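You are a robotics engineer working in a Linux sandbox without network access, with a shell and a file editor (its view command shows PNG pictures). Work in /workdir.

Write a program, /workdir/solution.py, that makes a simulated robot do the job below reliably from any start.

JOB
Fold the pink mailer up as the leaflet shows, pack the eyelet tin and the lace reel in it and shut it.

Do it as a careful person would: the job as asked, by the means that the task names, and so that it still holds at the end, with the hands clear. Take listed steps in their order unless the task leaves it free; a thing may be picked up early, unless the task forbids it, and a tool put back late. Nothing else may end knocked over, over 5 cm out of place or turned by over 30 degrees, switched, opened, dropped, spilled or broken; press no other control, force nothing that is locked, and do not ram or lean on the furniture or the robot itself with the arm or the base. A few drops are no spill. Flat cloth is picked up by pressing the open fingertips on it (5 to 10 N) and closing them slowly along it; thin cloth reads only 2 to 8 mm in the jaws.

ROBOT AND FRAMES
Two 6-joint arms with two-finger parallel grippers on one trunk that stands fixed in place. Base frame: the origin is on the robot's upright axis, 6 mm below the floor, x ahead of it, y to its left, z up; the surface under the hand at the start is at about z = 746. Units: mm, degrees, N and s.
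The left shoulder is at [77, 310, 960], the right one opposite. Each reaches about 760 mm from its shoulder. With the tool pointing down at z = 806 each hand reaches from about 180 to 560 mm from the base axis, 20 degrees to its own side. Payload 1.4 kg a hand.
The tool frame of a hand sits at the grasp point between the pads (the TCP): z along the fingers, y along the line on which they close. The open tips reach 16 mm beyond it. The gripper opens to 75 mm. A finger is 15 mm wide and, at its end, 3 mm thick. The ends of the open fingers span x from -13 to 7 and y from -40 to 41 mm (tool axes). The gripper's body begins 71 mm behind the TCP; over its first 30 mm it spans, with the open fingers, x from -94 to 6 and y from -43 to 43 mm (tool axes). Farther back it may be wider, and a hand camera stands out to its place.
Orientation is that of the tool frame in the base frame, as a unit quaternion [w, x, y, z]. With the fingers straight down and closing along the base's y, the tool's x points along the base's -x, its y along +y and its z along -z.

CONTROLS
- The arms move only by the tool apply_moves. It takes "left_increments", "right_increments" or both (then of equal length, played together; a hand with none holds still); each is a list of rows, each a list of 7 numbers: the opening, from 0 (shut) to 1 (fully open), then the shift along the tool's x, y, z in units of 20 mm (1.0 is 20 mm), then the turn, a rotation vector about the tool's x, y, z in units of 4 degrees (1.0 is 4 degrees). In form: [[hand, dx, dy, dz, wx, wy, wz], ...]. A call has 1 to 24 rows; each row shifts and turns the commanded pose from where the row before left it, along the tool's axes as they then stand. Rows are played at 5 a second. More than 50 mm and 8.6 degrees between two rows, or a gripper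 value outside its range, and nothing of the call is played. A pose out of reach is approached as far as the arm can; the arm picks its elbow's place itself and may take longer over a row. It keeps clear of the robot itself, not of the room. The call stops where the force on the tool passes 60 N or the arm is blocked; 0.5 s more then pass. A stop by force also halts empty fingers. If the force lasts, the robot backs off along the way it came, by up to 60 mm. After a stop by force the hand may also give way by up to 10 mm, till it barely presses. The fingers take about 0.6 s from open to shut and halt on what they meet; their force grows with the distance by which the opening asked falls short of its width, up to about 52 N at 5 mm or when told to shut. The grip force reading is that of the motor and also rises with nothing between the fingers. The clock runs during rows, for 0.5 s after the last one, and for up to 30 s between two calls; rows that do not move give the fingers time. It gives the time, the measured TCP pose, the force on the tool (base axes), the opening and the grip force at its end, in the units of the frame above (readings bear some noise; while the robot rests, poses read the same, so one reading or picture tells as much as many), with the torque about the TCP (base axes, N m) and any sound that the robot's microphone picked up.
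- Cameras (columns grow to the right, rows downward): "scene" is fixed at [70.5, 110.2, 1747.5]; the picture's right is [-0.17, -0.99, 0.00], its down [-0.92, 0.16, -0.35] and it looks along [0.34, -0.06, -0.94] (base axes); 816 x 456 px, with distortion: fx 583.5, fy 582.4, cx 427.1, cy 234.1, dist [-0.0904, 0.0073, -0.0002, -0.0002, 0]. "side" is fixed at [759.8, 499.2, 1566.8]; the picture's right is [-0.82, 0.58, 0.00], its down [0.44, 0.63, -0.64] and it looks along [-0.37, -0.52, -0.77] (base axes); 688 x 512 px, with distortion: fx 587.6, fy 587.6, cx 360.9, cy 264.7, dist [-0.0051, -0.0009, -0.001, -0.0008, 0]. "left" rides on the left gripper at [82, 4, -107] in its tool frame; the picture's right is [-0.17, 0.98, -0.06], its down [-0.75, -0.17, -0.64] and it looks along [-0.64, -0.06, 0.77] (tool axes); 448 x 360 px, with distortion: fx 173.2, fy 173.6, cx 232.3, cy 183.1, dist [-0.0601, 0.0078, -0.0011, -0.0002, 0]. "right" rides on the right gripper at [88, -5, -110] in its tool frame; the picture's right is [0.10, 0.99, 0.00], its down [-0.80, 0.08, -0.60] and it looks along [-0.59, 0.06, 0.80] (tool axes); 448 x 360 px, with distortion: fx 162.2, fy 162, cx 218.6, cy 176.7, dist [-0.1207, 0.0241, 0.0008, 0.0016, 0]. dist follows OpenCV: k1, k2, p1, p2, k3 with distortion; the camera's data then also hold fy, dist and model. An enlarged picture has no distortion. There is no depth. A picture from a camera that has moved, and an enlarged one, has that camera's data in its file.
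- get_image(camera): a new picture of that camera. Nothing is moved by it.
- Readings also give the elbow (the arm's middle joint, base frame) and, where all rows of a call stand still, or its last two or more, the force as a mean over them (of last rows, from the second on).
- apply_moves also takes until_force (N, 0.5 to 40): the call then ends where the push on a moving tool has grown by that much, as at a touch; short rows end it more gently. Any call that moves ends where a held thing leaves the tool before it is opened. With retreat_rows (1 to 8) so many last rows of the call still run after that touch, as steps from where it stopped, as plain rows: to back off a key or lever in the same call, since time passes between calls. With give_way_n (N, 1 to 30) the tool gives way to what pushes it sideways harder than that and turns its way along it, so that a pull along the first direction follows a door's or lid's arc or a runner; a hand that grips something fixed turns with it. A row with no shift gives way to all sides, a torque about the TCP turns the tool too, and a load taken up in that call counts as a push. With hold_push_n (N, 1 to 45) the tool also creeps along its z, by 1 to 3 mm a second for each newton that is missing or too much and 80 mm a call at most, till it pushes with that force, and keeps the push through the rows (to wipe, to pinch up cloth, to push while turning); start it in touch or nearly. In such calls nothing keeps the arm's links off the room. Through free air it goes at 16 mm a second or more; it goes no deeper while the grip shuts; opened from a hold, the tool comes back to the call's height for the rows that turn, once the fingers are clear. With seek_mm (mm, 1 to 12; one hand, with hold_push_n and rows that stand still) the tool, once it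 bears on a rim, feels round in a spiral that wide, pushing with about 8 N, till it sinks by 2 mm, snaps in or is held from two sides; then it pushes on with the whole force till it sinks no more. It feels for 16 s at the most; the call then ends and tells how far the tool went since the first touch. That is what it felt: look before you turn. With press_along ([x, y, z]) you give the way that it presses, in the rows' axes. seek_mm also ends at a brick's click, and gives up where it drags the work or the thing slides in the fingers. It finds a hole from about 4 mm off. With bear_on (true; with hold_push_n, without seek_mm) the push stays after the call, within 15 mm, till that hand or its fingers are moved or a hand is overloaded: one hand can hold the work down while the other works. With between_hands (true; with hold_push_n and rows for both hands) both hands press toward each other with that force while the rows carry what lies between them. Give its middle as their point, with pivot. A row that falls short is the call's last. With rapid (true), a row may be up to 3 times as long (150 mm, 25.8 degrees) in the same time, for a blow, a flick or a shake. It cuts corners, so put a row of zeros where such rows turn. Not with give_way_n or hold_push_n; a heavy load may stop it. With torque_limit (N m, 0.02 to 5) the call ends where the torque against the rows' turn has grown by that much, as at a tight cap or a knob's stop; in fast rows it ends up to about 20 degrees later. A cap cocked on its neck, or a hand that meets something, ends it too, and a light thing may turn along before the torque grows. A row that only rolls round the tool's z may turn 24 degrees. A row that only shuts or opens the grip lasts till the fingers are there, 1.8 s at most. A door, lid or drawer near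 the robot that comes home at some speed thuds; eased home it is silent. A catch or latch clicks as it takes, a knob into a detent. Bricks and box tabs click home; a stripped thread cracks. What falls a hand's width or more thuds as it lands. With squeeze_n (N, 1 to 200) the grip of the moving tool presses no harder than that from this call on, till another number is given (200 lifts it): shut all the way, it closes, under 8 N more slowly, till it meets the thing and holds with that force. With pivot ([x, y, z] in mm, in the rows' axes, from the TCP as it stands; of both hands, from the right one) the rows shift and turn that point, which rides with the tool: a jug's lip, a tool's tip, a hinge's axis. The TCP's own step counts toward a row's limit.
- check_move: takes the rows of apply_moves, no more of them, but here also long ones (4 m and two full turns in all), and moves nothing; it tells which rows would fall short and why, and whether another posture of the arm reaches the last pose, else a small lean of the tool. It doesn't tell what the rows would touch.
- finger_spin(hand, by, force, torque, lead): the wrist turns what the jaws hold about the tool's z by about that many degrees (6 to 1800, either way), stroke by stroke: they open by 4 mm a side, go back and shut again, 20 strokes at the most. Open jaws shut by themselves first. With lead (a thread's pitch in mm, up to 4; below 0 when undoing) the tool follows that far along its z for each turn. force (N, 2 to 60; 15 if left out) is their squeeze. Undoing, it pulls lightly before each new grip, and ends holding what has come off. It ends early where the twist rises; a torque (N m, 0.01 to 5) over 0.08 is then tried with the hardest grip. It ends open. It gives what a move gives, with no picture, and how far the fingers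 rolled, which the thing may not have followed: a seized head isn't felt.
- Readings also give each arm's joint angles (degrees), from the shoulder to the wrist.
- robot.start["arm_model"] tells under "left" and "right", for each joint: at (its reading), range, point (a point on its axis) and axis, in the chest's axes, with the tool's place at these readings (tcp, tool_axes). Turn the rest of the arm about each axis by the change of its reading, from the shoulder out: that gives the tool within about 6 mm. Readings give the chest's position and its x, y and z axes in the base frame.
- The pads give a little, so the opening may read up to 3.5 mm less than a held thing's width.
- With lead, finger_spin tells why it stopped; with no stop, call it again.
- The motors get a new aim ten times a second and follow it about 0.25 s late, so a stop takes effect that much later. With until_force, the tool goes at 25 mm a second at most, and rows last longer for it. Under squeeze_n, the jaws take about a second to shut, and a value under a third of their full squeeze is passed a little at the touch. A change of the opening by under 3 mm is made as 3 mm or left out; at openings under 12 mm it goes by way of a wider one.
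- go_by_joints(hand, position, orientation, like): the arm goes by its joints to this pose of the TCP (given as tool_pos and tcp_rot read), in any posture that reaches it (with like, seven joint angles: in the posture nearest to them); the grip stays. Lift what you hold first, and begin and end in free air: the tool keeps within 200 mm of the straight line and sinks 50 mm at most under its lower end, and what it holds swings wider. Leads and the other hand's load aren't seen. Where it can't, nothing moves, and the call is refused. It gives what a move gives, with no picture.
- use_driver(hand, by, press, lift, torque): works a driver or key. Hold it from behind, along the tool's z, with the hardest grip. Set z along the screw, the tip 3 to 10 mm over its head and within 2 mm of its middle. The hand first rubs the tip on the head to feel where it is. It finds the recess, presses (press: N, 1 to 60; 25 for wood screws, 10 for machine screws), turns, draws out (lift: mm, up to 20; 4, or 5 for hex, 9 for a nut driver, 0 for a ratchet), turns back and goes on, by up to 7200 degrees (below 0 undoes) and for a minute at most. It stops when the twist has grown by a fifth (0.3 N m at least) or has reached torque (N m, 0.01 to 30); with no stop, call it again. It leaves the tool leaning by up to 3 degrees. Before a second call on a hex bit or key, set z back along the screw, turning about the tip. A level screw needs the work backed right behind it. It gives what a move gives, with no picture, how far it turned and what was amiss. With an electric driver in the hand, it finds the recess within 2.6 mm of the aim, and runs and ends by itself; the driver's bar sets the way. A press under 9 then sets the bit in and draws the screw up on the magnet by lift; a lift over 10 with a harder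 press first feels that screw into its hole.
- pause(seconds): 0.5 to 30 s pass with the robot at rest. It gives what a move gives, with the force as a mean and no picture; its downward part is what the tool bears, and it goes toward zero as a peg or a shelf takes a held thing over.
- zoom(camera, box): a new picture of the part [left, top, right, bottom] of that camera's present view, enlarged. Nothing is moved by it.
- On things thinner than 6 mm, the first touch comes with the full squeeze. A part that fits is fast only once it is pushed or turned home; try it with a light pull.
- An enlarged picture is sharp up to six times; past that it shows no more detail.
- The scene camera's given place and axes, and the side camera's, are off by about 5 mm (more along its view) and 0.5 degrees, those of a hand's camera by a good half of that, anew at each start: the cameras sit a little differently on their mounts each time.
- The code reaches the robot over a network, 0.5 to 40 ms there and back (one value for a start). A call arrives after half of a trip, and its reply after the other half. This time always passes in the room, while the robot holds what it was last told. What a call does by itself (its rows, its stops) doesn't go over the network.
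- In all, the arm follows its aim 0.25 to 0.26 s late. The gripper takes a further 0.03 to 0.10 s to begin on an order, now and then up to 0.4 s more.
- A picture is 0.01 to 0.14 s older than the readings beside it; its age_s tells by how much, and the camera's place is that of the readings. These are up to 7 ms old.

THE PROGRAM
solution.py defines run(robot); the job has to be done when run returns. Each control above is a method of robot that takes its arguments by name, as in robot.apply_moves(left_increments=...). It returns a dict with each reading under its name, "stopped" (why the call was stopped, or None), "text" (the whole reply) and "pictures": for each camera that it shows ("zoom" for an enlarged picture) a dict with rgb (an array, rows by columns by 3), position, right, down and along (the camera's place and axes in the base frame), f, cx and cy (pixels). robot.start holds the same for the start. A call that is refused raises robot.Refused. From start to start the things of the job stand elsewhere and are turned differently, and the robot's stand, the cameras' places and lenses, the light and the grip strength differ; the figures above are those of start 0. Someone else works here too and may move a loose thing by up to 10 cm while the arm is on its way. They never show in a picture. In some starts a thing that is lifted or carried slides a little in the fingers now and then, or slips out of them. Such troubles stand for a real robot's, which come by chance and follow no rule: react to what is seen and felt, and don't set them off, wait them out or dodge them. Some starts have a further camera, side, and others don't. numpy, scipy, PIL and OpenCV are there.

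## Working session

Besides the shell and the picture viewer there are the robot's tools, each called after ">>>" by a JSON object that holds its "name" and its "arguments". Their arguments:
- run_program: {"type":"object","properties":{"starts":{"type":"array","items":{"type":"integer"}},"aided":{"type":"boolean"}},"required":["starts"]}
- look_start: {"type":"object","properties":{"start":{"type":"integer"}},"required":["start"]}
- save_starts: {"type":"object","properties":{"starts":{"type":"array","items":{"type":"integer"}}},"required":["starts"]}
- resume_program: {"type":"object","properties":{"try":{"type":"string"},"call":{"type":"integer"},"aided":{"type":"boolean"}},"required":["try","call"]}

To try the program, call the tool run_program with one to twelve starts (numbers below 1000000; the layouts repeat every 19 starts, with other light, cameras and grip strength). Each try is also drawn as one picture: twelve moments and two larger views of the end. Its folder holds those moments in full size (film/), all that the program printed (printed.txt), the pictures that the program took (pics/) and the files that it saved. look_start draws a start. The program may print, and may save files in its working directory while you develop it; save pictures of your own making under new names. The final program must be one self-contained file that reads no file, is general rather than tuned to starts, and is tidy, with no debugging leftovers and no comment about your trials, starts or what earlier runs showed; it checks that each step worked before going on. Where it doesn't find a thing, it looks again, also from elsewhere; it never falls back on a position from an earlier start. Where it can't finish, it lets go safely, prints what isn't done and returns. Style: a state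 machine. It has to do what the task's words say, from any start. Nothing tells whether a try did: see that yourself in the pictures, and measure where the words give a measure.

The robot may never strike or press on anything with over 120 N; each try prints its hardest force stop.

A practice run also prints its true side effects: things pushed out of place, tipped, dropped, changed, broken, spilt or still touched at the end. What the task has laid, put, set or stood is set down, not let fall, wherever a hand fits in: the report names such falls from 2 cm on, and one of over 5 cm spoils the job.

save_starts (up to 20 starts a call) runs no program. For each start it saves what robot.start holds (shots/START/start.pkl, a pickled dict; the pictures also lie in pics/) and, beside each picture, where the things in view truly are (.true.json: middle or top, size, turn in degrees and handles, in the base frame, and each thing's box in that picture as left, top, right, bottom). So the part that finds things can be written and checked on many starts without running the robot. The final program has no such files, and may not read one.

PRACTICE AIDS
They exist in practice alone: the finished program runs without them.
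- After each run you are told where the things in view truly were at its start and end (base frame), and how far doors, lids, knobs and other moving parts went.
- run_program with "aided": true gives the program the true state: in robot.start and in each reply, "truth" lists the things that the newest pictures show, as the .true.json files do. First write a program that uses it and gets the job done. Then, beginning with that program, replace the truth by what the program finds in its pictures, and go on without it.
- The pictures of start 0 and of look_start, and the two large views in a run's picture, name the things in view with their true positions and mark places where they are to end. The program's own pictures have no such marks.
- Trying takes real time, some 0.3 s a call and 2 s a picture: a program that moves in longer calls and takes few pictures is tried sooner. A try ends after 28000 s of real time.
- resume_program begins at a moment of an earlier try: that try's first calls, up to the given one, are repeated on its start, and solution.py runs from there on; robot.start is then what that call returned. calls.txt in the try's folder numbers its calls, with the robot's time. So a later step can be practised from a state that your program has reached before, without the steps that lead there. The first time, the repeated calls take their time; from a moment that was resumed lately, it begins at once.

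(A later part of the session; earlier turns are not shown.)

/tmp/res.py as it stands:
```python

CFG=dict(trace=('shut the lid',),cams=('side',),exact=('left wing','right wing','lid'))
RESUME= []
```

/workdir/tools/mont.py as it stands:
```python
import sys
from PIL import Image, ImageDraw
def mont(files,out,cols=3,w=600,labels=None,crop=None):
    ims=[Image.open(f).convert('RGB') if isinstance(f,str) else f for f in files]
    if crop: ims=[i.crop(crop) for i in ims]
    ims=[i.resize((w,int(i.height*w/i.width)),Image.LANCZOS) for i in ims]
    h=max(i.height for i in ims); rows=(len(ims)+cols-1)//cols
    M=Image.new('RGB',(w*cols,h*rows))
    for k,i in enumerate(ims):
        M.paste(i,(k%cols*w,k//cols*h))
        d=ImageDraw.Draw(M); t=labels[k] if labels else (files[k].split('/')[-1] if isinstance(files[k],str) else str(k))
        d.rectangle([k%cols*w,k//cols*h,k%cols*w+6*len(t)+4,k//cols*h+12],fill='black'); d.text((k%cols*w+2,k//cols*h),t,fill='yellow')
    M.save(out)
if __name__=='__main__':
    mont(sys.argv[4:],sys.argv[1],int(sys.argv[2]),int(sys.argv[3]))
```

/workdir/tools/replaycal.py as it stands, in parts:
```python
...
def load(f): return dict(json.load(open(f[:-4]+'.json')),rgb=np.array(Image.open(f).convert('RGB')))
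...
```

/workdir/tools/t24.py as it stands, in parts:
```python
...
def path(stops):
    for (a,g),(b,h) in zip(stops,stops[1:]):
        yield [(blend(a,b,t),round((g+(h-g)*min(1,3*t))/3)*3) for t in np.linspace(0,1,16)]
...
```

```bash
cd /workdir && cat > tools/zooms.py <<'E'
"""zooms.py <try> <from> [to] [cam] [half]: crops round the mailer"""
import sys,glob,json,numpy as np
sys.path.insert(0,'/workdir/tools')
from mont import *
a=sys.argv; lo=int(a[2]); hi=int(a[3]) if len(a)>3 else 9999; cam=a[4] if len(a)>4 else 'zoom'; half=float(a[5]) if len(a)>5 else 170
def crop(f,p,half):
    j=json.load(open(f[:-4]+'.json')); d=np.array(p)-j['position']; z=d@j['along']; u,v=j['cx']+j['f']*(d@j['right'])/z,j['cy']+j['f']*(d@j['down'])/z; h=half*j['f']/z
    return Image.open(f).convert('RGB').crop((u-h,v-h,u+h,v+h)).resize((300,300),Image.LANCZOS)
F=[f for f in sorted(glob.glob('/workdir/runs/%s/pics/*_%s.png'%(a[1],cam))) if lo<=int(f.split('/')[-1][:3])<=hi]
mont([crop(f,(400,-10,775),half) for f in F],'/workdir/v/m.png',5,300,[f.split('/')[-1][:3] for f in F])
E
python3 tools/zooms.py 150_start302 260; sed -n '255,300p' runs/150_start302/calls.txt | cut -c1-160
```

```text
255 527.1 s apply_moves
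256 531.4 s apply_moves
257 533.3 s apply_moves
258 534.7 s apply_moves
259 536.0 s apply_moves
260 537.6 s apply_moves
261 538.7 s apply_moves
262 539.5 s apply_moves
263 542.1 s apply_moves
264 548.6 s pause
265 554.0 s apply_moves
266 558.9 s apply_moves
267 559.0 s zoom
268 559.0 s get_image
269 559.0 s get_image
270 568.3 s apply_moves
271 573.3 s apply_moves
272 574.3 s apply_moves
273 576.4 s apply_moves
274 578.0 s apply_moves
275 580.7 s apply_moves
276 581.8 s apply_moves
277 583.1 s apply_moves
278 584.5 s apply_moves
279 585.9 s apply_moves
280 592.4 s pause
281 596.0 s apply_moves
282 601.1 s apply_moves
283 601.2 s zoom
284 601.2 s get_image
285 601.3 s get_image
286 613.5 s apply_moves
287 618.0 s apply_moves
288 619.0 s apply_moves
289 622.7 s apply_moves
290 627.3 s apply_moves
291 627.3 s zoom
292 627.4 s get_image
293 627.4 s get_image
294 635.9 s apply_moves
295 637.8 s apply_moves
296 640.8 s apply_moves
297 642.3 s apply_moves
298 642.4 s zoom
299 642.4 s get_image
300 649.7 s apply_moves
```

View /workdir/v/m.png

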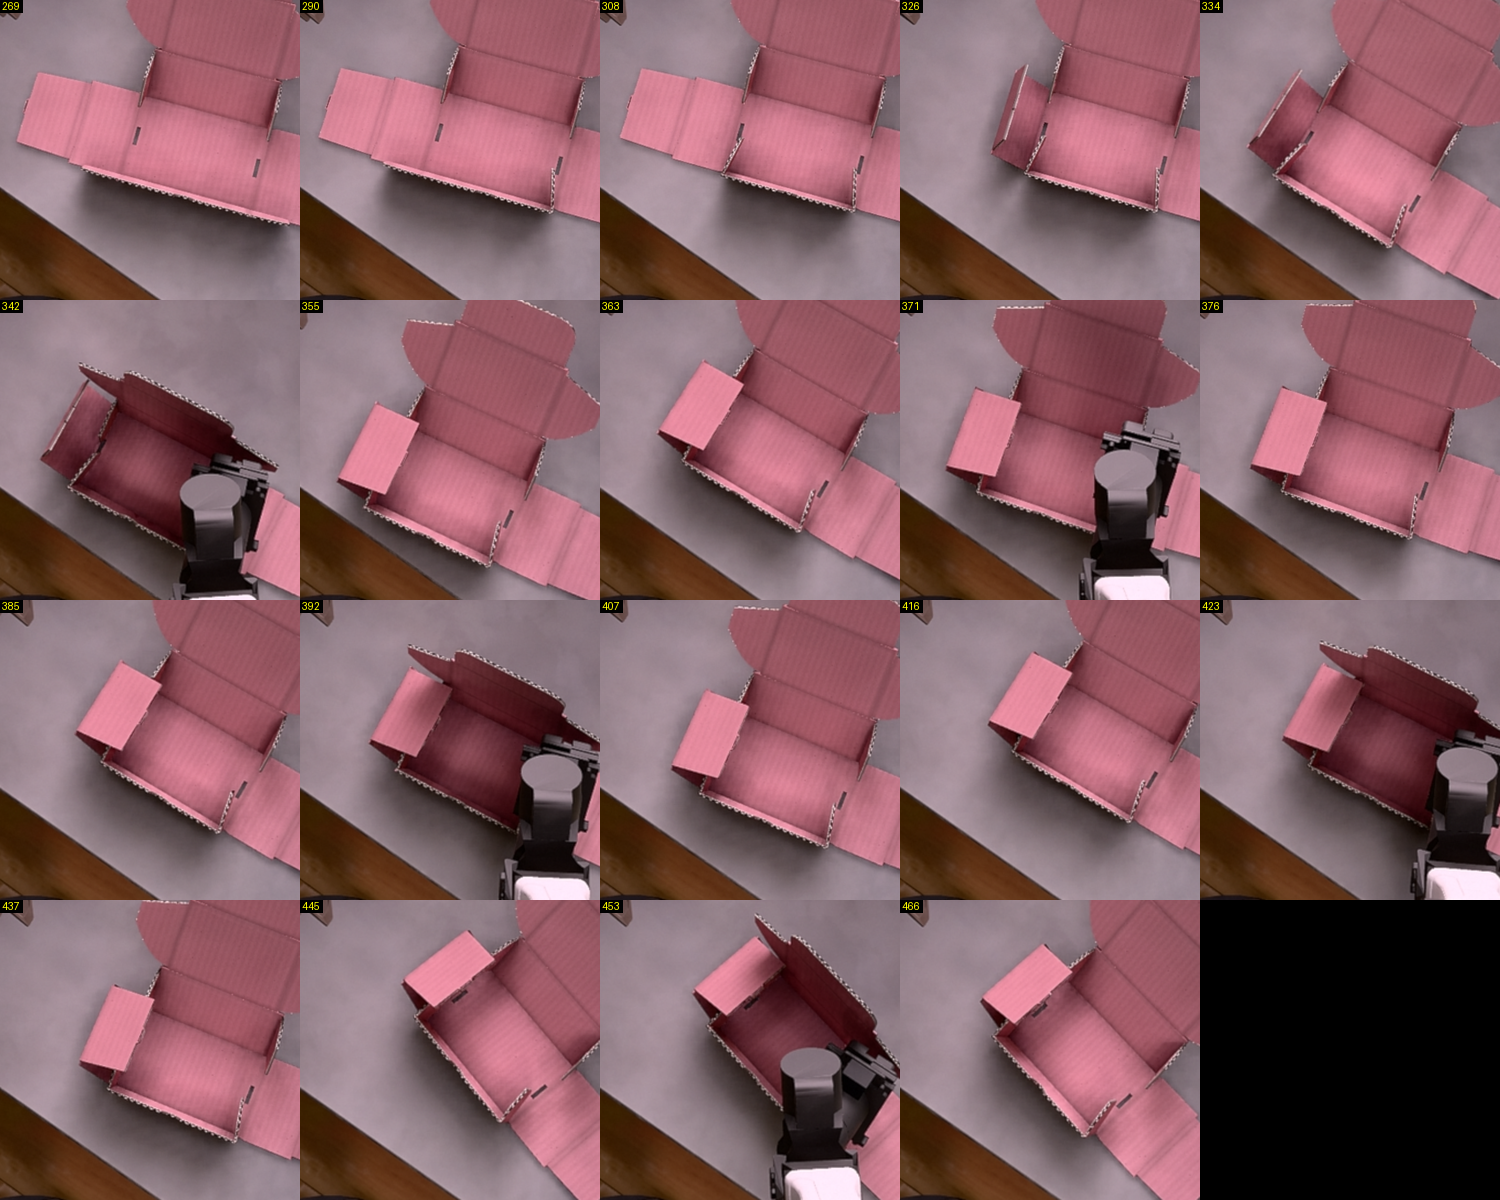

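```bash
cd /workdir && cat mk.sh && cat dbg*.py tools/dbg*.py 2>/dev/null | head -150
```

```text
# usage: mk.sh "<cfg dict>" [mark.pkl] [extra.py]
cd /workdir; python3 - "$1" "$2" > /tmp/res.py <<'PY'
import sys
print('\nCFG=dict(%s)'%sys.argv[1]); print('RESUME=',[open(f if 'pkl' in f else 'runs/%s_start%s/mark_%03d.pkl'%(*f.split(':')[:2],int(f.split(':')[2])),'rb').read() for f in sys.argv[2].split()])
PY
cat src/*.py /tmp/res.py dbg/dbg.py $3 > solution.py; [ "$N" = 0 ] || python3 tools/mock2.py 2>&1 | grep -v '\^\^' | tail -${N:-25}; date
```

```bash
cd /workdir && cat dbg/dbg.py; cat src/j_lid.py
```

```text
# ======== debugging wrapper ========
import pickle, time, traceback, sys
np.set_printoptions(precision=1,suppress=True,linewidth=200)
_print=print
def print(*a,**k):
    with open('log.txt','a') as f: _print(*a,file=f,**k)
TRUE={'pink mailer '+k.replace('wing','lid wing').replace('outer','outer wall').replace('inner','inner wall').replace('top','wall top').replace('flap','tuck flap')+(' wall' if k in('front','back') else ''):k for k in PANELS}
def short(a,lim=1.5): return ' '.join(('%s=%.1f' if k in CFG.get('exact',()) else '%s=%.0f')%(''.join(w[0] for w in k.split()) if ' ' in k else k,a[k]) for k in PANELS if k in a and abs(a[k])>lim)
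class Count:
    def __init__(s,robot): s.robot=robot; s.start=robot.start; s.n=0; s.Refused=robot.Refused; s.T={}; s.new={}; s.t=0; s.W=None; s.note(robot.start); s.trace=(); s.side=None
    def note(s,r):
        s.t=r.get('t',s.t)
        for t in r.get('truth',[]):
            if 'now' in t or 'now' not in s.T.get(t['name'],{}): s.T[t['name']]=s.new[t['name']]=t
        ex=[l for l in r.get('text','').split('\n') if l and not l.startswith(('stops so far','t:','left_','right_','chest')) and 'joints allow' not in l]
        if ex and s.n and 'pictures' not in r or ex and not r.get('pictures'): print('  TEXT',s.n,[e[:150] for e in ex])
    def __getattr__(s,k):
        f=getattr(s.robot,k)
        def g(**kw): s.n+=1; r=f(**kw); s.note(r); return r
        return g
    def angles(s,new=False): return {k:t['now'] for n,t in (s.new if new else s.T).items() if (k:=TRUE.get(n)) and 'now' in t}
    def pose(s,name='pink mailer'):
        m=s.T[name]; return (np.eye(4) if s.W is None else s.W)@frame(turn(EZ*(m['yaw']+90*(name=='pink mailer'))),m['centre'])
def side_zoom(job,half=150,p=(20,0,50)):
    R=job.robot; box=apply(job.mailer,vec(*p)+half*np.array([(1,0,0),(-1,0,0),(0,1,0),(0,-1,0),(0,0,1),(0,0,-1)]))
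    if R.side is None: job.scene(box)
    else: R.zoom(camera='side',box=R.side.box_round(box))
def peek(job,cams=('left','right'),tag=''):
    R=job.robot
    if cams: R.new={}
    for c in cams:
        if c=='side': side_zoom(job,*CFG.get('zoom',()))
        else: R.get_image(camera=c)
    if 'pink mailer' in R.T:
        d=inverse(job.mailer)@R.pose(); print('     ==',tag,R.n,d[:3,3].round(),'%.0f'%turn_of(d[:3,:3])[2],R.T['pink mailer']['tilt'] or '',short(R.angles(True)))
_play=Body.play
def play(s,**o):
    f=traceback.extract_stack()[-2]; k=CFG.get('fine',{}).get(f.name)
    while k and max(len(a.queue) for a in s.arms.values())>k:
        keep={h:(a.queue[k:],a.goal,a.force) for h,a in s.arms.items()}
        for a in s.arms.values(): a.queue=a.queue[:k]
        _play(s,**o); o={}; print('  fine',*['%s %s w%.0f'%(h[0],a.place().round(),a.width) for h,a in s.arms.items()],end=''); peek(JOB,['side'])
        for h,a in s.arms.items(): a.queue=keep[h][0]
    mv=[a for a in s.arms.values() if a.queue]; _play(s,**o)
    if s.robot.trace and mv:
        f=traceback.extract_stack()[-2]
        if f.name=='look': return
        fm=lambda v,k='%.0f':','.join(k%x for x in v)
        print(f.name[:8],*['%s %s off %s F %s w%.0f |'%(a.hand[0],fm(a.place()+a.lag()),fm(-a.lag()),fm(a.force@a.work[:3,:3],'%.1f'),a.width) for a in mv],end='')
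        peek(JOB,[mv[0].hand if c=='own' else OTHER[mv[0].hand] if c=='other' else c for c in s.robot.trace])
Body.play=play
_vinit=View.__init__
VIEWS=[]
def vinit(s,picture,pose): _vinit(s,picture,pose); s.picture=picture; VIEWS.append(s); del VIEWS[:-3]
View.__init__=vinit
def pack_view(v): return dict(v.picture,rgb=cv2.imencode('.png',v.picture['rgb'])[1],pose=v.pose)
def slim(v): return v and dict(v.picture,rgb=v.picture['rgb'].shape,pose=v.pose)
def fat(d): return d and View(dict(d,rgb=np.zeros(d['rgb'],'u1')),d['pose'])
_see=Job.see_mailer
def see(job,moved,*arms):
    R=job.robot; R.new={}
    if R.T or CFG.get('sides'): side_zoom(job,130)
    VIEWS.clear(); pose,ang,match,above=_see(job,moved,*arms); views=VIEWS[:]; aided='pink mailer' in R.T
    pickle.dump(dict(views=[pack_view(v) for v in views],moved=moved,angles=dict(job.angles),seen=job.seen,mailer=job.mailer,true=R.angles(True) if aided else ang,pose=R.pose() if aided else pose,T=R.T,W=R.W,things={k:t and tuple(t) for k,t in job.things.items()}),open('look_%03d.pkl'%R.n,'wb'))
    txt='  see %d (%.0f,%.0f,%.0f) %s'%(R.n,*pose[:2,3],turn_of(pose[:3,:3])[2],short({k:a for k,a in ang.items() if k in moved or abs(a-job.angles[k])>6},-1))
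    if aided:
        d=inverse(pose)@R.pose(); bad={k:a for k,a in R.angles(True).items() if abs(a-ang[k])>6 and k.split()[-1] not in('top','inner')}
        if bad: txt+=' TRUE '+short(bad,-1)
        if np.hypot(*d[:2,3])>2.6 or abs(d[1,0])>.03 or R.T['pink mailer']['tilt']: txt+=' POSE %s %.0f tilt %s'%(d[:3,3].round(),turn_of(d[:3,:3])[2],R.T['pink mailer']['tilt'])
    print(txt+' MATCH %.2f'%match*int(match<.8 and len(arms)>1)); return pose,ang,match,above
Job.see_mailer=see
_find=find_thing
def tell(R,name,t): print('  thing',R.n,name[-4:],*(['%.2f'%t.match,t.place[:2].round(),'%.0f'%t.yaw,*(['err',e.round()] if name in R.T and np.hypot(*(e:=(t.place-R.pose(name)[:3,3])[:2]))>3 else [])] if t else ['LOST']))
def find_thing(view,table,name,*near):
    t=_find(view,table,name,*near)
    if near and near[1]<100: tell(JOB.robot,name,t)
    return t
_look=Job.look
def look(job,*a):
    _look(job,*a); R=job.robot; old=R.__dict__.get('things',{})
    for name,t in job.things.items():
        if name not in old or bool(t)!=bool(old[name]) or t and np.linalg.norm(t.place-old[name].place)>5: tell(R,name,t)
    R.things=dict(job.things)
Job.look=look
_choose=choose
def choose(options,cost,margin):
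    t=time.process_time(); o,m=_choose(options,cost,margin); f=traceback.extract_stack()[-2].name
    if f=='way_to' or any(g.name=='preparations' for g in traceback.extract_stack()) and f!='best_spot': return o,m
    print('  choose',f,'(%.0f,%.0f,%.0f)'%(*o[:2,3],turn_of(o[:3,:3])[2]) if f=='best_spot' else '%s h%.0f l%.0f w%.0f a%.0f'%o[:5] if isinstance(o,Grasp) else '%s h%.0f l%.0f w%.0f a%.0f'%o[0][:5]+' to %s %.0f'%(o[1][:2],o[3]) if f=='set_aside' else getattr(o,'hand',o),'m=%.0f %.0fs'%(m,time.process_time()-t)); return o,m
def mark(job,name):
    R=job.robot; T=job.table
    d=dict(job={k:v for k,v in job.__dict__.items() if k not in('robot','body','left','right','overview','table','things')},things={k:t and tuple(t) for k,t in job.things.items()},table=T and (T.height,*(cv2.imencode('.png',m.astype('u1'))[1] for m in (T.clutter,T.from_edge<0))),overview=slim(job.overview),side=slim(R.side),arms={h:a.__dict__ for h,a in job.body.arms.items()},R=dict(n=R.n,T=R.T,W=R.W),name=name)
    pickle.dump(d,open('mark_%03d.pkl'%R.n,'wb')); print('MARK',R.n,name,'t=%.0f'%R.t)
def restore(d,R):
    job=Job.__new__(Job); job.clicked={h for h in HANDS if d['job']['angles'][h+' outer']>80}; job.tries=Counter(); job.failures=0; job.held=None; job.missed_at=np.zeros(3); job.match=1; job.seen=dict(d['job']['angles']); job.__dict__.update(d['job']); job.robot=R; R.__dict__.update(d['R']); job.overview=fat(d['overview']); R.side=fat(d['side'])
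    job.things={k:t and Thing(*t) for k,t in d['things'].items()}; T=job.table=Table.__new__(Table); T.height=d['table'][0]; T.clutter,off=(cv2.imdecode(m,0) for m in d['table'][1:]); T.from_clutter,T.from_edge=distance_from(T.clutter),distance_from(off)
    b=job.body=Body.__new__(Body); b.robot=R; b.news=''; b.arms={h:Arm.__new__(Arm) for h in HANDS}
    for h in HANDS: b.arms[h].__dict__.update(d['arms'][h])
    job.left,job.right=b.left,b.right=b.arms.values(); return job
class Stop(BaseException): pass
def hit(name,keys): return any(k in name for k in keys)
_perform=perform
def perform(job,name,*a):
    R=job.robot; mark(job,name)
    if hit(name,CFG.get('stop',())): raise Stop
    R.trace=CFG.get('cams',('own',)) if hit(name,CFG.get('trace',())) else ()
    _perform(job,name,*a)
    if hit(name,CFG.get('once',())): mark(job,'end'); raise Stop
_let_go=let_go
def let_go(job):
    print('TROUBLE',job.left.width,job.right.width,[(f.name,f.line[:70]) for f in traceback.extract_tb(sys.exc_info()[2])[1:] if f.name not in('to','add','by','play','<lambda>')]); _let_go(job)
_set=Job.set_mailer
def set_mailer(job,pose):
    R=job.robot; first=job.mailer is None; _set(job,pose)
    if first and 'pink mailer' in R.T: R.W=None; R.W=job.mailer@inverse(R.pose()); print('W',R.W[:3,3],pose[:3,3],'%.0f'%turn_of(pose[:3,:3])[2])
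Job.set_mailer=set_mailer
def run(robot):
    global JOB
    R=Count(robot)
    if RESUME:
        job=restore(min(map(pickle.loads,RESUME),key=lambda d:sum(abs(d['arms'][h]['read']-reading(robot.start,h)).sum() for h in HANDS)),R)
    else:
        job=Job(R); p=robot.start['pictures'].get('side'); R.side=p and View(p,camera_pose(p))
    if RESUME and CFG.get('fresh',1): job.tries=Counter()
    JOB=job; job.angles.update(CFG.get('angles',{}))
    try: work(job); mark(job,'end'); _print('left:',states_left(job)[:1],short(R.angles()))
    except Stop: pass
_fit=fit_arm
def fit_arm(*a):
    m=_fit(*a); print('fit',a[0].hand,m[1],m[0][0][0]); return m


# ---------------------------------------------------------------- shutting the lid

ON_FLAP = vec(241, 12, -CARD / 2)


def on_lid(job, panel, point, **angles):
    return apply(panel_poses({**job.angles, **angles})[panel], point)


def take_lid(job, arm, panel, hold, out):
    """Pinches the standing lid, or its flap, from above."""
    rotation = along(arm, out, job.angles['back'] + job.angles['lid'] + job.angles['flap'] - 90)
    arm.to(on_lid(job, panel, (275, 130 * arm.sign, 0)), rotation, PINCH, 60, pace=40)
    arm.to(on_lid(job, panel, hold + (30, 22 * arm.sign, 0)))
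    arm.to(on_lid(job, panel, hold), pace=15)
    job.body.play(squeeze_n=200)
    pinch(job.body, arm, None, 22)


def fold_wing(job, arm):
    """Folds a wing in. The one beside the reel, where there is more room, is folded so far that the tuck flap will
    stop against it: a flap that is bent farther loses the spring by which it holds the lid."""
    holder, s = job.other(arm), arm.sign
    gap = 10 if s * job.packed.get('lace reel', 0) > 0 else 14
    take_lid(job, holder, 'lid', vec(197, 44 * holder.sign, 0), 38)
    job.angles['lid'] = 90 - job.angles['back']
    holder.to(on_lid(job, 'lid', (197, 44 * holder.sign, 0)), along(holder, 38), force=-3 * EZ, rows=3)
    sweep_flat(job, arm, on_lid(job, 'lid', (153, 67 * s, 0)), s * EY, -EX, 33, along(arm, 58), gap)
    job.stand_back(arm)
    job.body.play()
    leave_pinch(holder)
    job.angles[arm.hand + ' wing'] = 100


def hold_side_wall(job, arm):
    """Holds the tray down by the top of a side wall. The rear finger keeps farther out, clear of the wing's way."""
    arm.to((-11, 110 * arm.sign, 95), turn(4 * arm.sign * EZ) @ along(arm, 70), CORNER, 54, pace=40)
    press_on_side_wall(job, arm, 17)


def leave_side_wall(arm):
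    arm.to(rows=3)
    arm.by((0, 30 * arm.sign, 25))


def crease_flap(job):
    """Pinches the tuck flap from above and turns it forward while the lid stays upright."""
    body, arm, holder = job.body, job.right, job.left
    hold, upright = vec(240, -25, 0), 90 - job.angles['back']

    def take(lid, flap, **how):
        arm.to(on_lid(job, 'flap', hold, lid=upright + lid, flap=flap), along(arm, 30, lid + flap), **how)
        brace(holder, arm)

    hold_side_wall(job, holder)
    take_lid(job, arm, 'flap', hold, 30)
    for angle in np.linspace(job.angles['flap'], 88, 14):
        take(-angle / 11, angle, force=min(angle / 20, 1.2) * EX)
    body.play()
    body.pause(SETTING_TIME)
    for angle in (75, 65, 55, 50):
        take(0, angle)
    arm.to(grip=45, rows=3)
    arm.by(-60 * arm.goal[:3, 2] @ arm.work[:3, :3])
    arm.by(-70 * EY)
    body.play()
    leave_side_wall(holder)
    job.angles.update(lid=upright, flap=50)


def straddle(arm, lid, flap, slack=0, rear=False):
    """The move that puts one fingertip on the flap and the other, the rear one, behind the lid."""
    poses = panel_poses({'back': 90, 'lid': lid, 'flap': flap})
    lean = max(lid - 45, -10)
    tip, normal, jaws = apply(poses['flap'], ON_FLAP), poses['lid'][:3, 2], vec(cos(lean), 0, sin(lean))
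    grip = slack + (apply(poses['lid'], ON_FLAP) - tip) @ normal / (jaws @ normal)
    return dict(place=tip + rear * grip * jaws, rotation=along(arm, 35, lean),
                point=(6.5, (rear - 0.5) * arm.sign * grip, 16), grip=grip, pace=10)


def lid_axes(lid):
    """The ways from the finger on the flap toward the lid's hinge and onward round it."""
    return vec((sin(lid + 22), -cos(lid + 22)), (0, 0), (-cos(lid + 22), -sin(lid + 22)))


def tuck_flap(job):
    """Bends the flap in, takes the corner of lid and flap between the fingers, and leads the flap behind the front wall."""
    body, arm, holder = job.body, job.right, job.left
    hold_side_wall(job, holder)
    first = on_lid(job, 'flap', ON_FLAP)
    arm.to(first + (0, 150 * arm.sign, 40), along(arm, 35, -10), (6.5, -20 * arm.sign, 16), 40, pace=40)
    arm.to(first + (8, 0, 16))
    body.play(squeeze_n=200)
    bend = [(np.interp(share, (0, 0.45), (job.angles['lid'] + job.angles['back'] - 90, 35)),
             np.interp(share, (0, 0.45, 1), (job.angles['flap'], 80, 122)),
             np.interp(share, (0, 0.7, 1), (3, 8, 3))) for share in np.linspace(0, 1, 19)]
    lead(job, arm, [straddle(arm, *step) for step in bend], [lid_axes(lid) for lid, *_ in bend], vec(3, 1.5))
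    arm.to(**straddle(arm, 35, 122), force=arm.force @ arm.work[:3, :3], rows=4)
    angles = range(35, 69, 3)
    lead(job, arm, [straddle(arm, lid, 122, rear=True) for lid in angles], [lid_axes(lid) for lid in angles], vec(2.5, 2.2))
    shut_lid(job, arm, angles[-1])


def ease_off_lid(arm):
    """Queues lifting the fingers so slowly that the lid gains no swing."""
    arm.to(rows=5)
    arm.by(21 * EZ, pace=1)
    arm.by(90 * EZ)


def shut_lid(job, arm, start):
    """Takes the one finger off the flap and the holding hand out of the wing's way, and presses the lid shut."""
    holder, rear = job.other(arm), (6.5, arm.sign * arm.grip / 2, 16)
    spot = apply(inverse(job.mailer @ panel_poses({'back': 90, 'lid': start})['lid']) @ arm.goal, rear)

    def press(*steps):
        for lid, lean, grip in steps:
            arm.to(on_lid(job, 'lid', spot, back=90, lid=lid), along(arm, 35, lean), (6.5, arm.sign * grip / 2, 16), grip,
                   force=-(lid - 48) / 4 * EZ, rows=2)
        job.body.play()

    holder.to(force=-12 * EZ, rows=6)
    press((start, 16, 57), (start, 8, 60), (71, 2, 66))
    leave_side_wall(holder)
    job.body.play()
    press((76, -2, 74), (83, -4, 74), (90, -6, 74))
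    job.body.pause(SETTING_TIME)
    ease_off_lid(arm)
    job.angles.update(lid=91, flap=89)


def press_lid_home(job):
    arm = job.right
    arm.to((-20, 130 * arm.sign, 110), along(arm, 20), CORNER, 30, pace=40)
    arm.to((-20, 0, 85))
    arm.to((-20, 0, 62), force=-2 * EZ, pace=5)
    arm.to(force=-12 * EZ, rows=4)
    job.body.play()
    ease_off_lid(arm)
    job.angles['lid'] = 91


def open_lid(job):
    """Pushes the lid back up by the edge of its flap, where the flap has missed the tray."""
    arm, holder = job.right, job.left

    def edge(lid):
        return on_lid(job, 'flap', (260.5, 10, 0), lid=lid) - (4, 0, 12)

    hold_side_wall(job, holder)
    start = job.angles['lid']
    arm.to(edge(start) + (-20, 130 * arm.sign, 30), along(arm, 45), CORNER, 0, pace=40)
    arm.to(edge(start) - 14 * EX)
    job.body.play()
    for lid in np.linspace(start, -8, 14):
        arm.to(edge(lid), force=(2, 0, 1))
    job.body.play()
    job.body.pause(SETTING_TIME)
    arm.to(edge(20))
    arm.by((-30, 130 * arm.sign, 0))
    job.body.play()
    leave_side_wall(holder)
    job.angles['lid'] = 10
```

```bash
cd /workdir && N=0 sh mk.sh "trace=('lock the left','crease the tuck'),cams=('side',),stop=('shut the lid',)" ""
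```

```text
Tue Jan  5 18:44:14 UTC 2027
```

>>> {"name": "run_program", "arguments": {"starts": [302,291], "aided": true}}

```text
start 302: the program ran to its end; ended at 994 s after 493 calls; force stops 0; side effects: none; picture: runs/151_start302/film.png
truly, at the start (base frame, mm): pink mailer middle [390.0, 85.0, 742.0], turned -95.0 degrees; eyelet tin middle [589.0, 230.0, 749.0], turned 172.0 degrees; pink mailer inside top [394.0, 85.0, 743.0], turned -95.0 degrees; lace reel middle [491.0, -199.0, 750.0], turned -46.0 degrees; pink mailer right front ear middle [304.0, -4.0, 742.0], turned to -0.0 degrees (shut 90.0, open 0.0); pink mailer left front ear middle [321.0, 188.0, 742.0], turned to -0.0 degrees (shut 90.0, open 0.0); pink mailer left wall top middle [403.0, 227.0, 742.0], turned to -0.0 degrees (shut 90.0, open 0.0); pink mailer left outer wall middle [400.0, 194.0, 742.0], turned to -0.0 degrees (shut 90.0, open 0.0); pink mailer right wall top middle [378.0, -57.0, 742.0], turned to -0.0 degrees (shut 90.0, open 0.0); pink mailer right inner wall middle [375.0, -90.0, 742.0], turned to -0.0 degrees (shut 90.0, open 0.0); pink mailer left inner wall middle [406.0, 260.0, 742.0], turned to -0.0 degrees (shut 90.0, open 0.0); pink mailer right outer wall middle [381.0, -24.0, 742.0], turned to -0.0 degrees (shut 90.0, open 0.0); pink mailer front wall middle [312.0, 92.0, 742.0], turned to 0.0 degrees (shut 90.0, open 0.0); book page middle [374.0, 368.0, 754.0], turned -81.0 degrees; pink mailer left back ear middle [477.0, 174.0, 742.0], turned to 0.0 degrees (shut 90.0, open 0.0); pink mailer right back ear middle [460.0, -18.0, 742.0], turned to 0.0 degrees (shut 90.0, open 0.0)
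truly, at the end (base frame, mm): pink mailer middle [385.0, 4.0, 742.0], turned -89.0 degrees; eyelet tin middle [375.0, 37.0, 752.0], turned 177.0 degrees; pink mailer inside top [389.0, 4.0, 743.0], turned -89.0 degrees; lace reel middle [380.0, -29.0, 753.0], turned -78.0 degrees; pink mailer left lid wing middle [410.0, 69.0, 850.0], turned to 98.4 degrees (shut 90.0, open 0.0); book page middle [374.0, 368.0, 754.0], turned -81.0 degrees; pink mailer left wall top middle [384.0, 79.0, 803.0], turned to 95.0 degrees (shut 90.0, open 0.0); pink mailer right lid wing middle [413.0, -58.0, 850.0], turned to 100.0 degrees (shut 90.0, open 0.0); pink mailer right wall top middle [387.0, -71.0, 803.0], turned to 87.2 degrees (shut 90.0, open 0.0); board rest middle [420.0, 376.0, 746.0], turned -81.0 degrees; pink mailer left outer wall middle [383.0, 83.0, 773.0], turned to 89.6 degrees (shut 90.0, open 0.0); book page middle [467.0, 384.0, 754.0], turned -81.0 degrees; pink mailer left back ear middle [411.0, 80.0, 771.0], turned to 89.5 degrees (shut 90.0, open 0.0); pink mailer left inner wall middle [384.0, 76.0, 773.0], turned to 84.3 degrees (shut 90.0, open 0.0); pink mailer right outer wall middle [387.0, -74.0, 773.0], turned to 89.5 degrees (shut 90.0, open 0.0); pink mailer right back ear middle [415.0, -70.0, 771.0], turned to 89.4 degrees (shut 90.0, open 0.0)
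truly, parts that move: pink mailer right front ear turns from 90 (shut) to 0 (open) degrees: -0 at the start, -3.1 to 172 on the way, 89.5 at the end; pink mailer left front ear turns from 90 (shut) to 0 (open) degrees: -0 at the start, -3.1 to 172 on the way, 89.5 at the end; pink mailer left wall top turns from 90 (shut) to 0 (open) degrees: -0 at the start, -0 to 95 on the way, 95 at the end; pink mailer left outer wall turns from 90 (shut) to 0 (open) degrees: -0 at the start, -0 to 91.2 on the way, 89.6 at the end; pink mailer right wall top turns from 90 (shut) to 0 (open) degrees: -0 at the start, -0 to 98.2 on the way, 87.2 at the end; pink mailer right inner wall turns from 90 (shut) to 0 (open) degrees: -0 at the start, -0 to 109.3 on the way, 92.1 at the end; pink mailer left inner wall turns from 90 (shut) to 0 (open) degrees: -0 at the start, -0 to 108.8 on the way, 84.3 at the end; pink mailer right outer wall turns from 90 (shut) to 0 (open) degrees: -0 at the start, -0 to 90.8 on the way, 89.5 at the end

start 291: the program ran to its end; ended at 1171 s after 640 calls; force stops 0; side effects: none; picture: runs/151_start291/film.png
truly, at the start (base frame, mm): pink mailer middle [429.0, 142.0, 742.0], turned -77.0 degrees; eyelet tin middle [597.0, 7.0, 749.0], turned 24.0 degrees; pink mailer inside top [433.0, 143.0, 743.0], turned -77.0 degrees; lace reel middle [538.0, 385.0, 750.0], turned 135.0 degrees; spacer strip middle [264.0, 632.0, 751.0], turned 13.0 degrees; spacer strip middle [252.0, 566.0, 749.0], turned 37.0 degrees; spacer strip middle [285.0, 539.0, 751.0], turned 12.0 degrees; board rest middle [275.0, 635.0, 745.0], turned 24.0 degrees; spacer strip middle [244.0, 673.0, 751.0], turned 6.0 degrees; spacer strip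 middle [244.0, 724.0, 751.0], turned 13.0 degrees; book page middle [319.0, 449.0, 754.0], turned -77.0 degrees; book back board middle [406.0, 664.0, 762.0], turned -77.0 degrees; board rest middle [364.0, 460.0, 746.0], turned -77.0 degrees; book page middle [410.0, 470.0, 754.0], turned -77.0 degrees; yellow baby t-shirt middle [543.0, -305.0, 762.0], its own corners (two of the hem, then the upper outer ends) [[501.0, -395.0, 742.0], [546.0, -370.0, 762.0], [651.0, -362.0, 743.0], [486.0, -223.0, 741.0]], the middle of its top edge [634.0, -314.0, 748.0], 26% lying open; thumb nut middle [490.0, 566.0, 746.0], turned 119.0 degrees
truly, at the end (base frame, mm): pink mailer middle [386.0, -19.0, 742.0], turned -95.0 degrees; eyelet tin middle [389.0, -48.0, 752.0], turned -3.0 degrees; pink mailer inside top [390.0, -19.0, 743.0], turned -95.0 degrees; lace reel middle [386.0, 10.0, 753.0], turned 121.0 degrees; yellow baby t-shirt middle [538.0, -306.0, 760.0], its own corners (two of the hem, then the upper outer ends) [[501.0, -396.0, 742.0], [548.0, -369.0, 762.0], [651.0, -356.0, 742.0], [478.0, -227.0, 741.0]], the middle of its top edge [631.0, -310.0, 748.0], 26% lying open; pink mailer right lid wing middle [408.0, -86.0, 850.0], turned to 95.0 degrees (shut 90.0, open 0.0); pink mailer left lid wing middle [419.0, 42.0, 850.0], turned to 98.7 degrees (shut 90.0, open 0.0); pink mailer right wall top middle [380.0, -94.0, 803.0], turned to 87.8 degrees (shut 90.0, open 0.0); pink mailer left wall top middle [392.0, 56.0, 803.0], turned to 86.3 degrees (shut 90.0, open 0.0); pink mailer right back ear middle [408.0, -96.0, 771.0], turned to 89.4 degrees (shut 90.0, open 0.0); pink mailer right outer wall middle [380.0, -97.0, 773.0], turned to 89.5 degrees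 (shut 90.0, open 0.0); pink mailer left outer wall middle [393.0, 59.0, 773.0], turned to 89.5 degrees (shut 90.0, open 0.0); pink mailer right inner wall middle [380.0, -90.0, 773.0], turned to 91.6 degrees (shut 90.0, open 0.0); pink mailer left back ear middle [420.0, 53.0, 771.0], turned to 89.4 degrees (shut 90.0, open 0.0); pink mailer left inner wall middle [392.0, 52.0, 774.0], turned to 93.0 degrees (shut 90.0, open 0.0); pink mailer left front ear middle [364.0, 58.0, 771.0], turned to 89.4 degrees (shut 90.0, open 0.0)
truly, parts that move: pink mailer left inner wall turns from 90 (shut) to 0 (open) degrees: -0 at the start, -0 to 108.6 on the way, 93 at the end; pink mailer left wall top turns from 90 (shut) to 0 (open) degrees: -0 at the start, -0 to 93.9 on the way, 86.3 at the end; pink mailer left front ear turns from 90 (shut) to 0 (open) degrees: -0 at the start, -11.7 to 172 on the way, 89.4 at the end; pink mailer left outer wall turns from 90 (shut) to 0 (open) degrees: -0 at the start, -0.1 to 90.8 on the way, 89.5 at the end; pink mailer left back ear turns from 90 (shut) to 0 (open) degrees: 0 at the start, 0 to 172 on the way, 89.4 at the end; pink mailer left lid wing turns from 90 (shut) to 0 (open) degrees: 0 at the start, -0.5 to 167.9 on the way, 98.7 at the end; pink mailer back wall turns from 90 (shut) to 0 (open) degrees: -0 at the start, -0.1 to 90.2 on the way, 89.4 at the end; pink mailer lid turns from 90 (shut) to 0 (open) degrees: -0 at the start, -4.8 to 1.5 on the way, 1.4 at the end
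```

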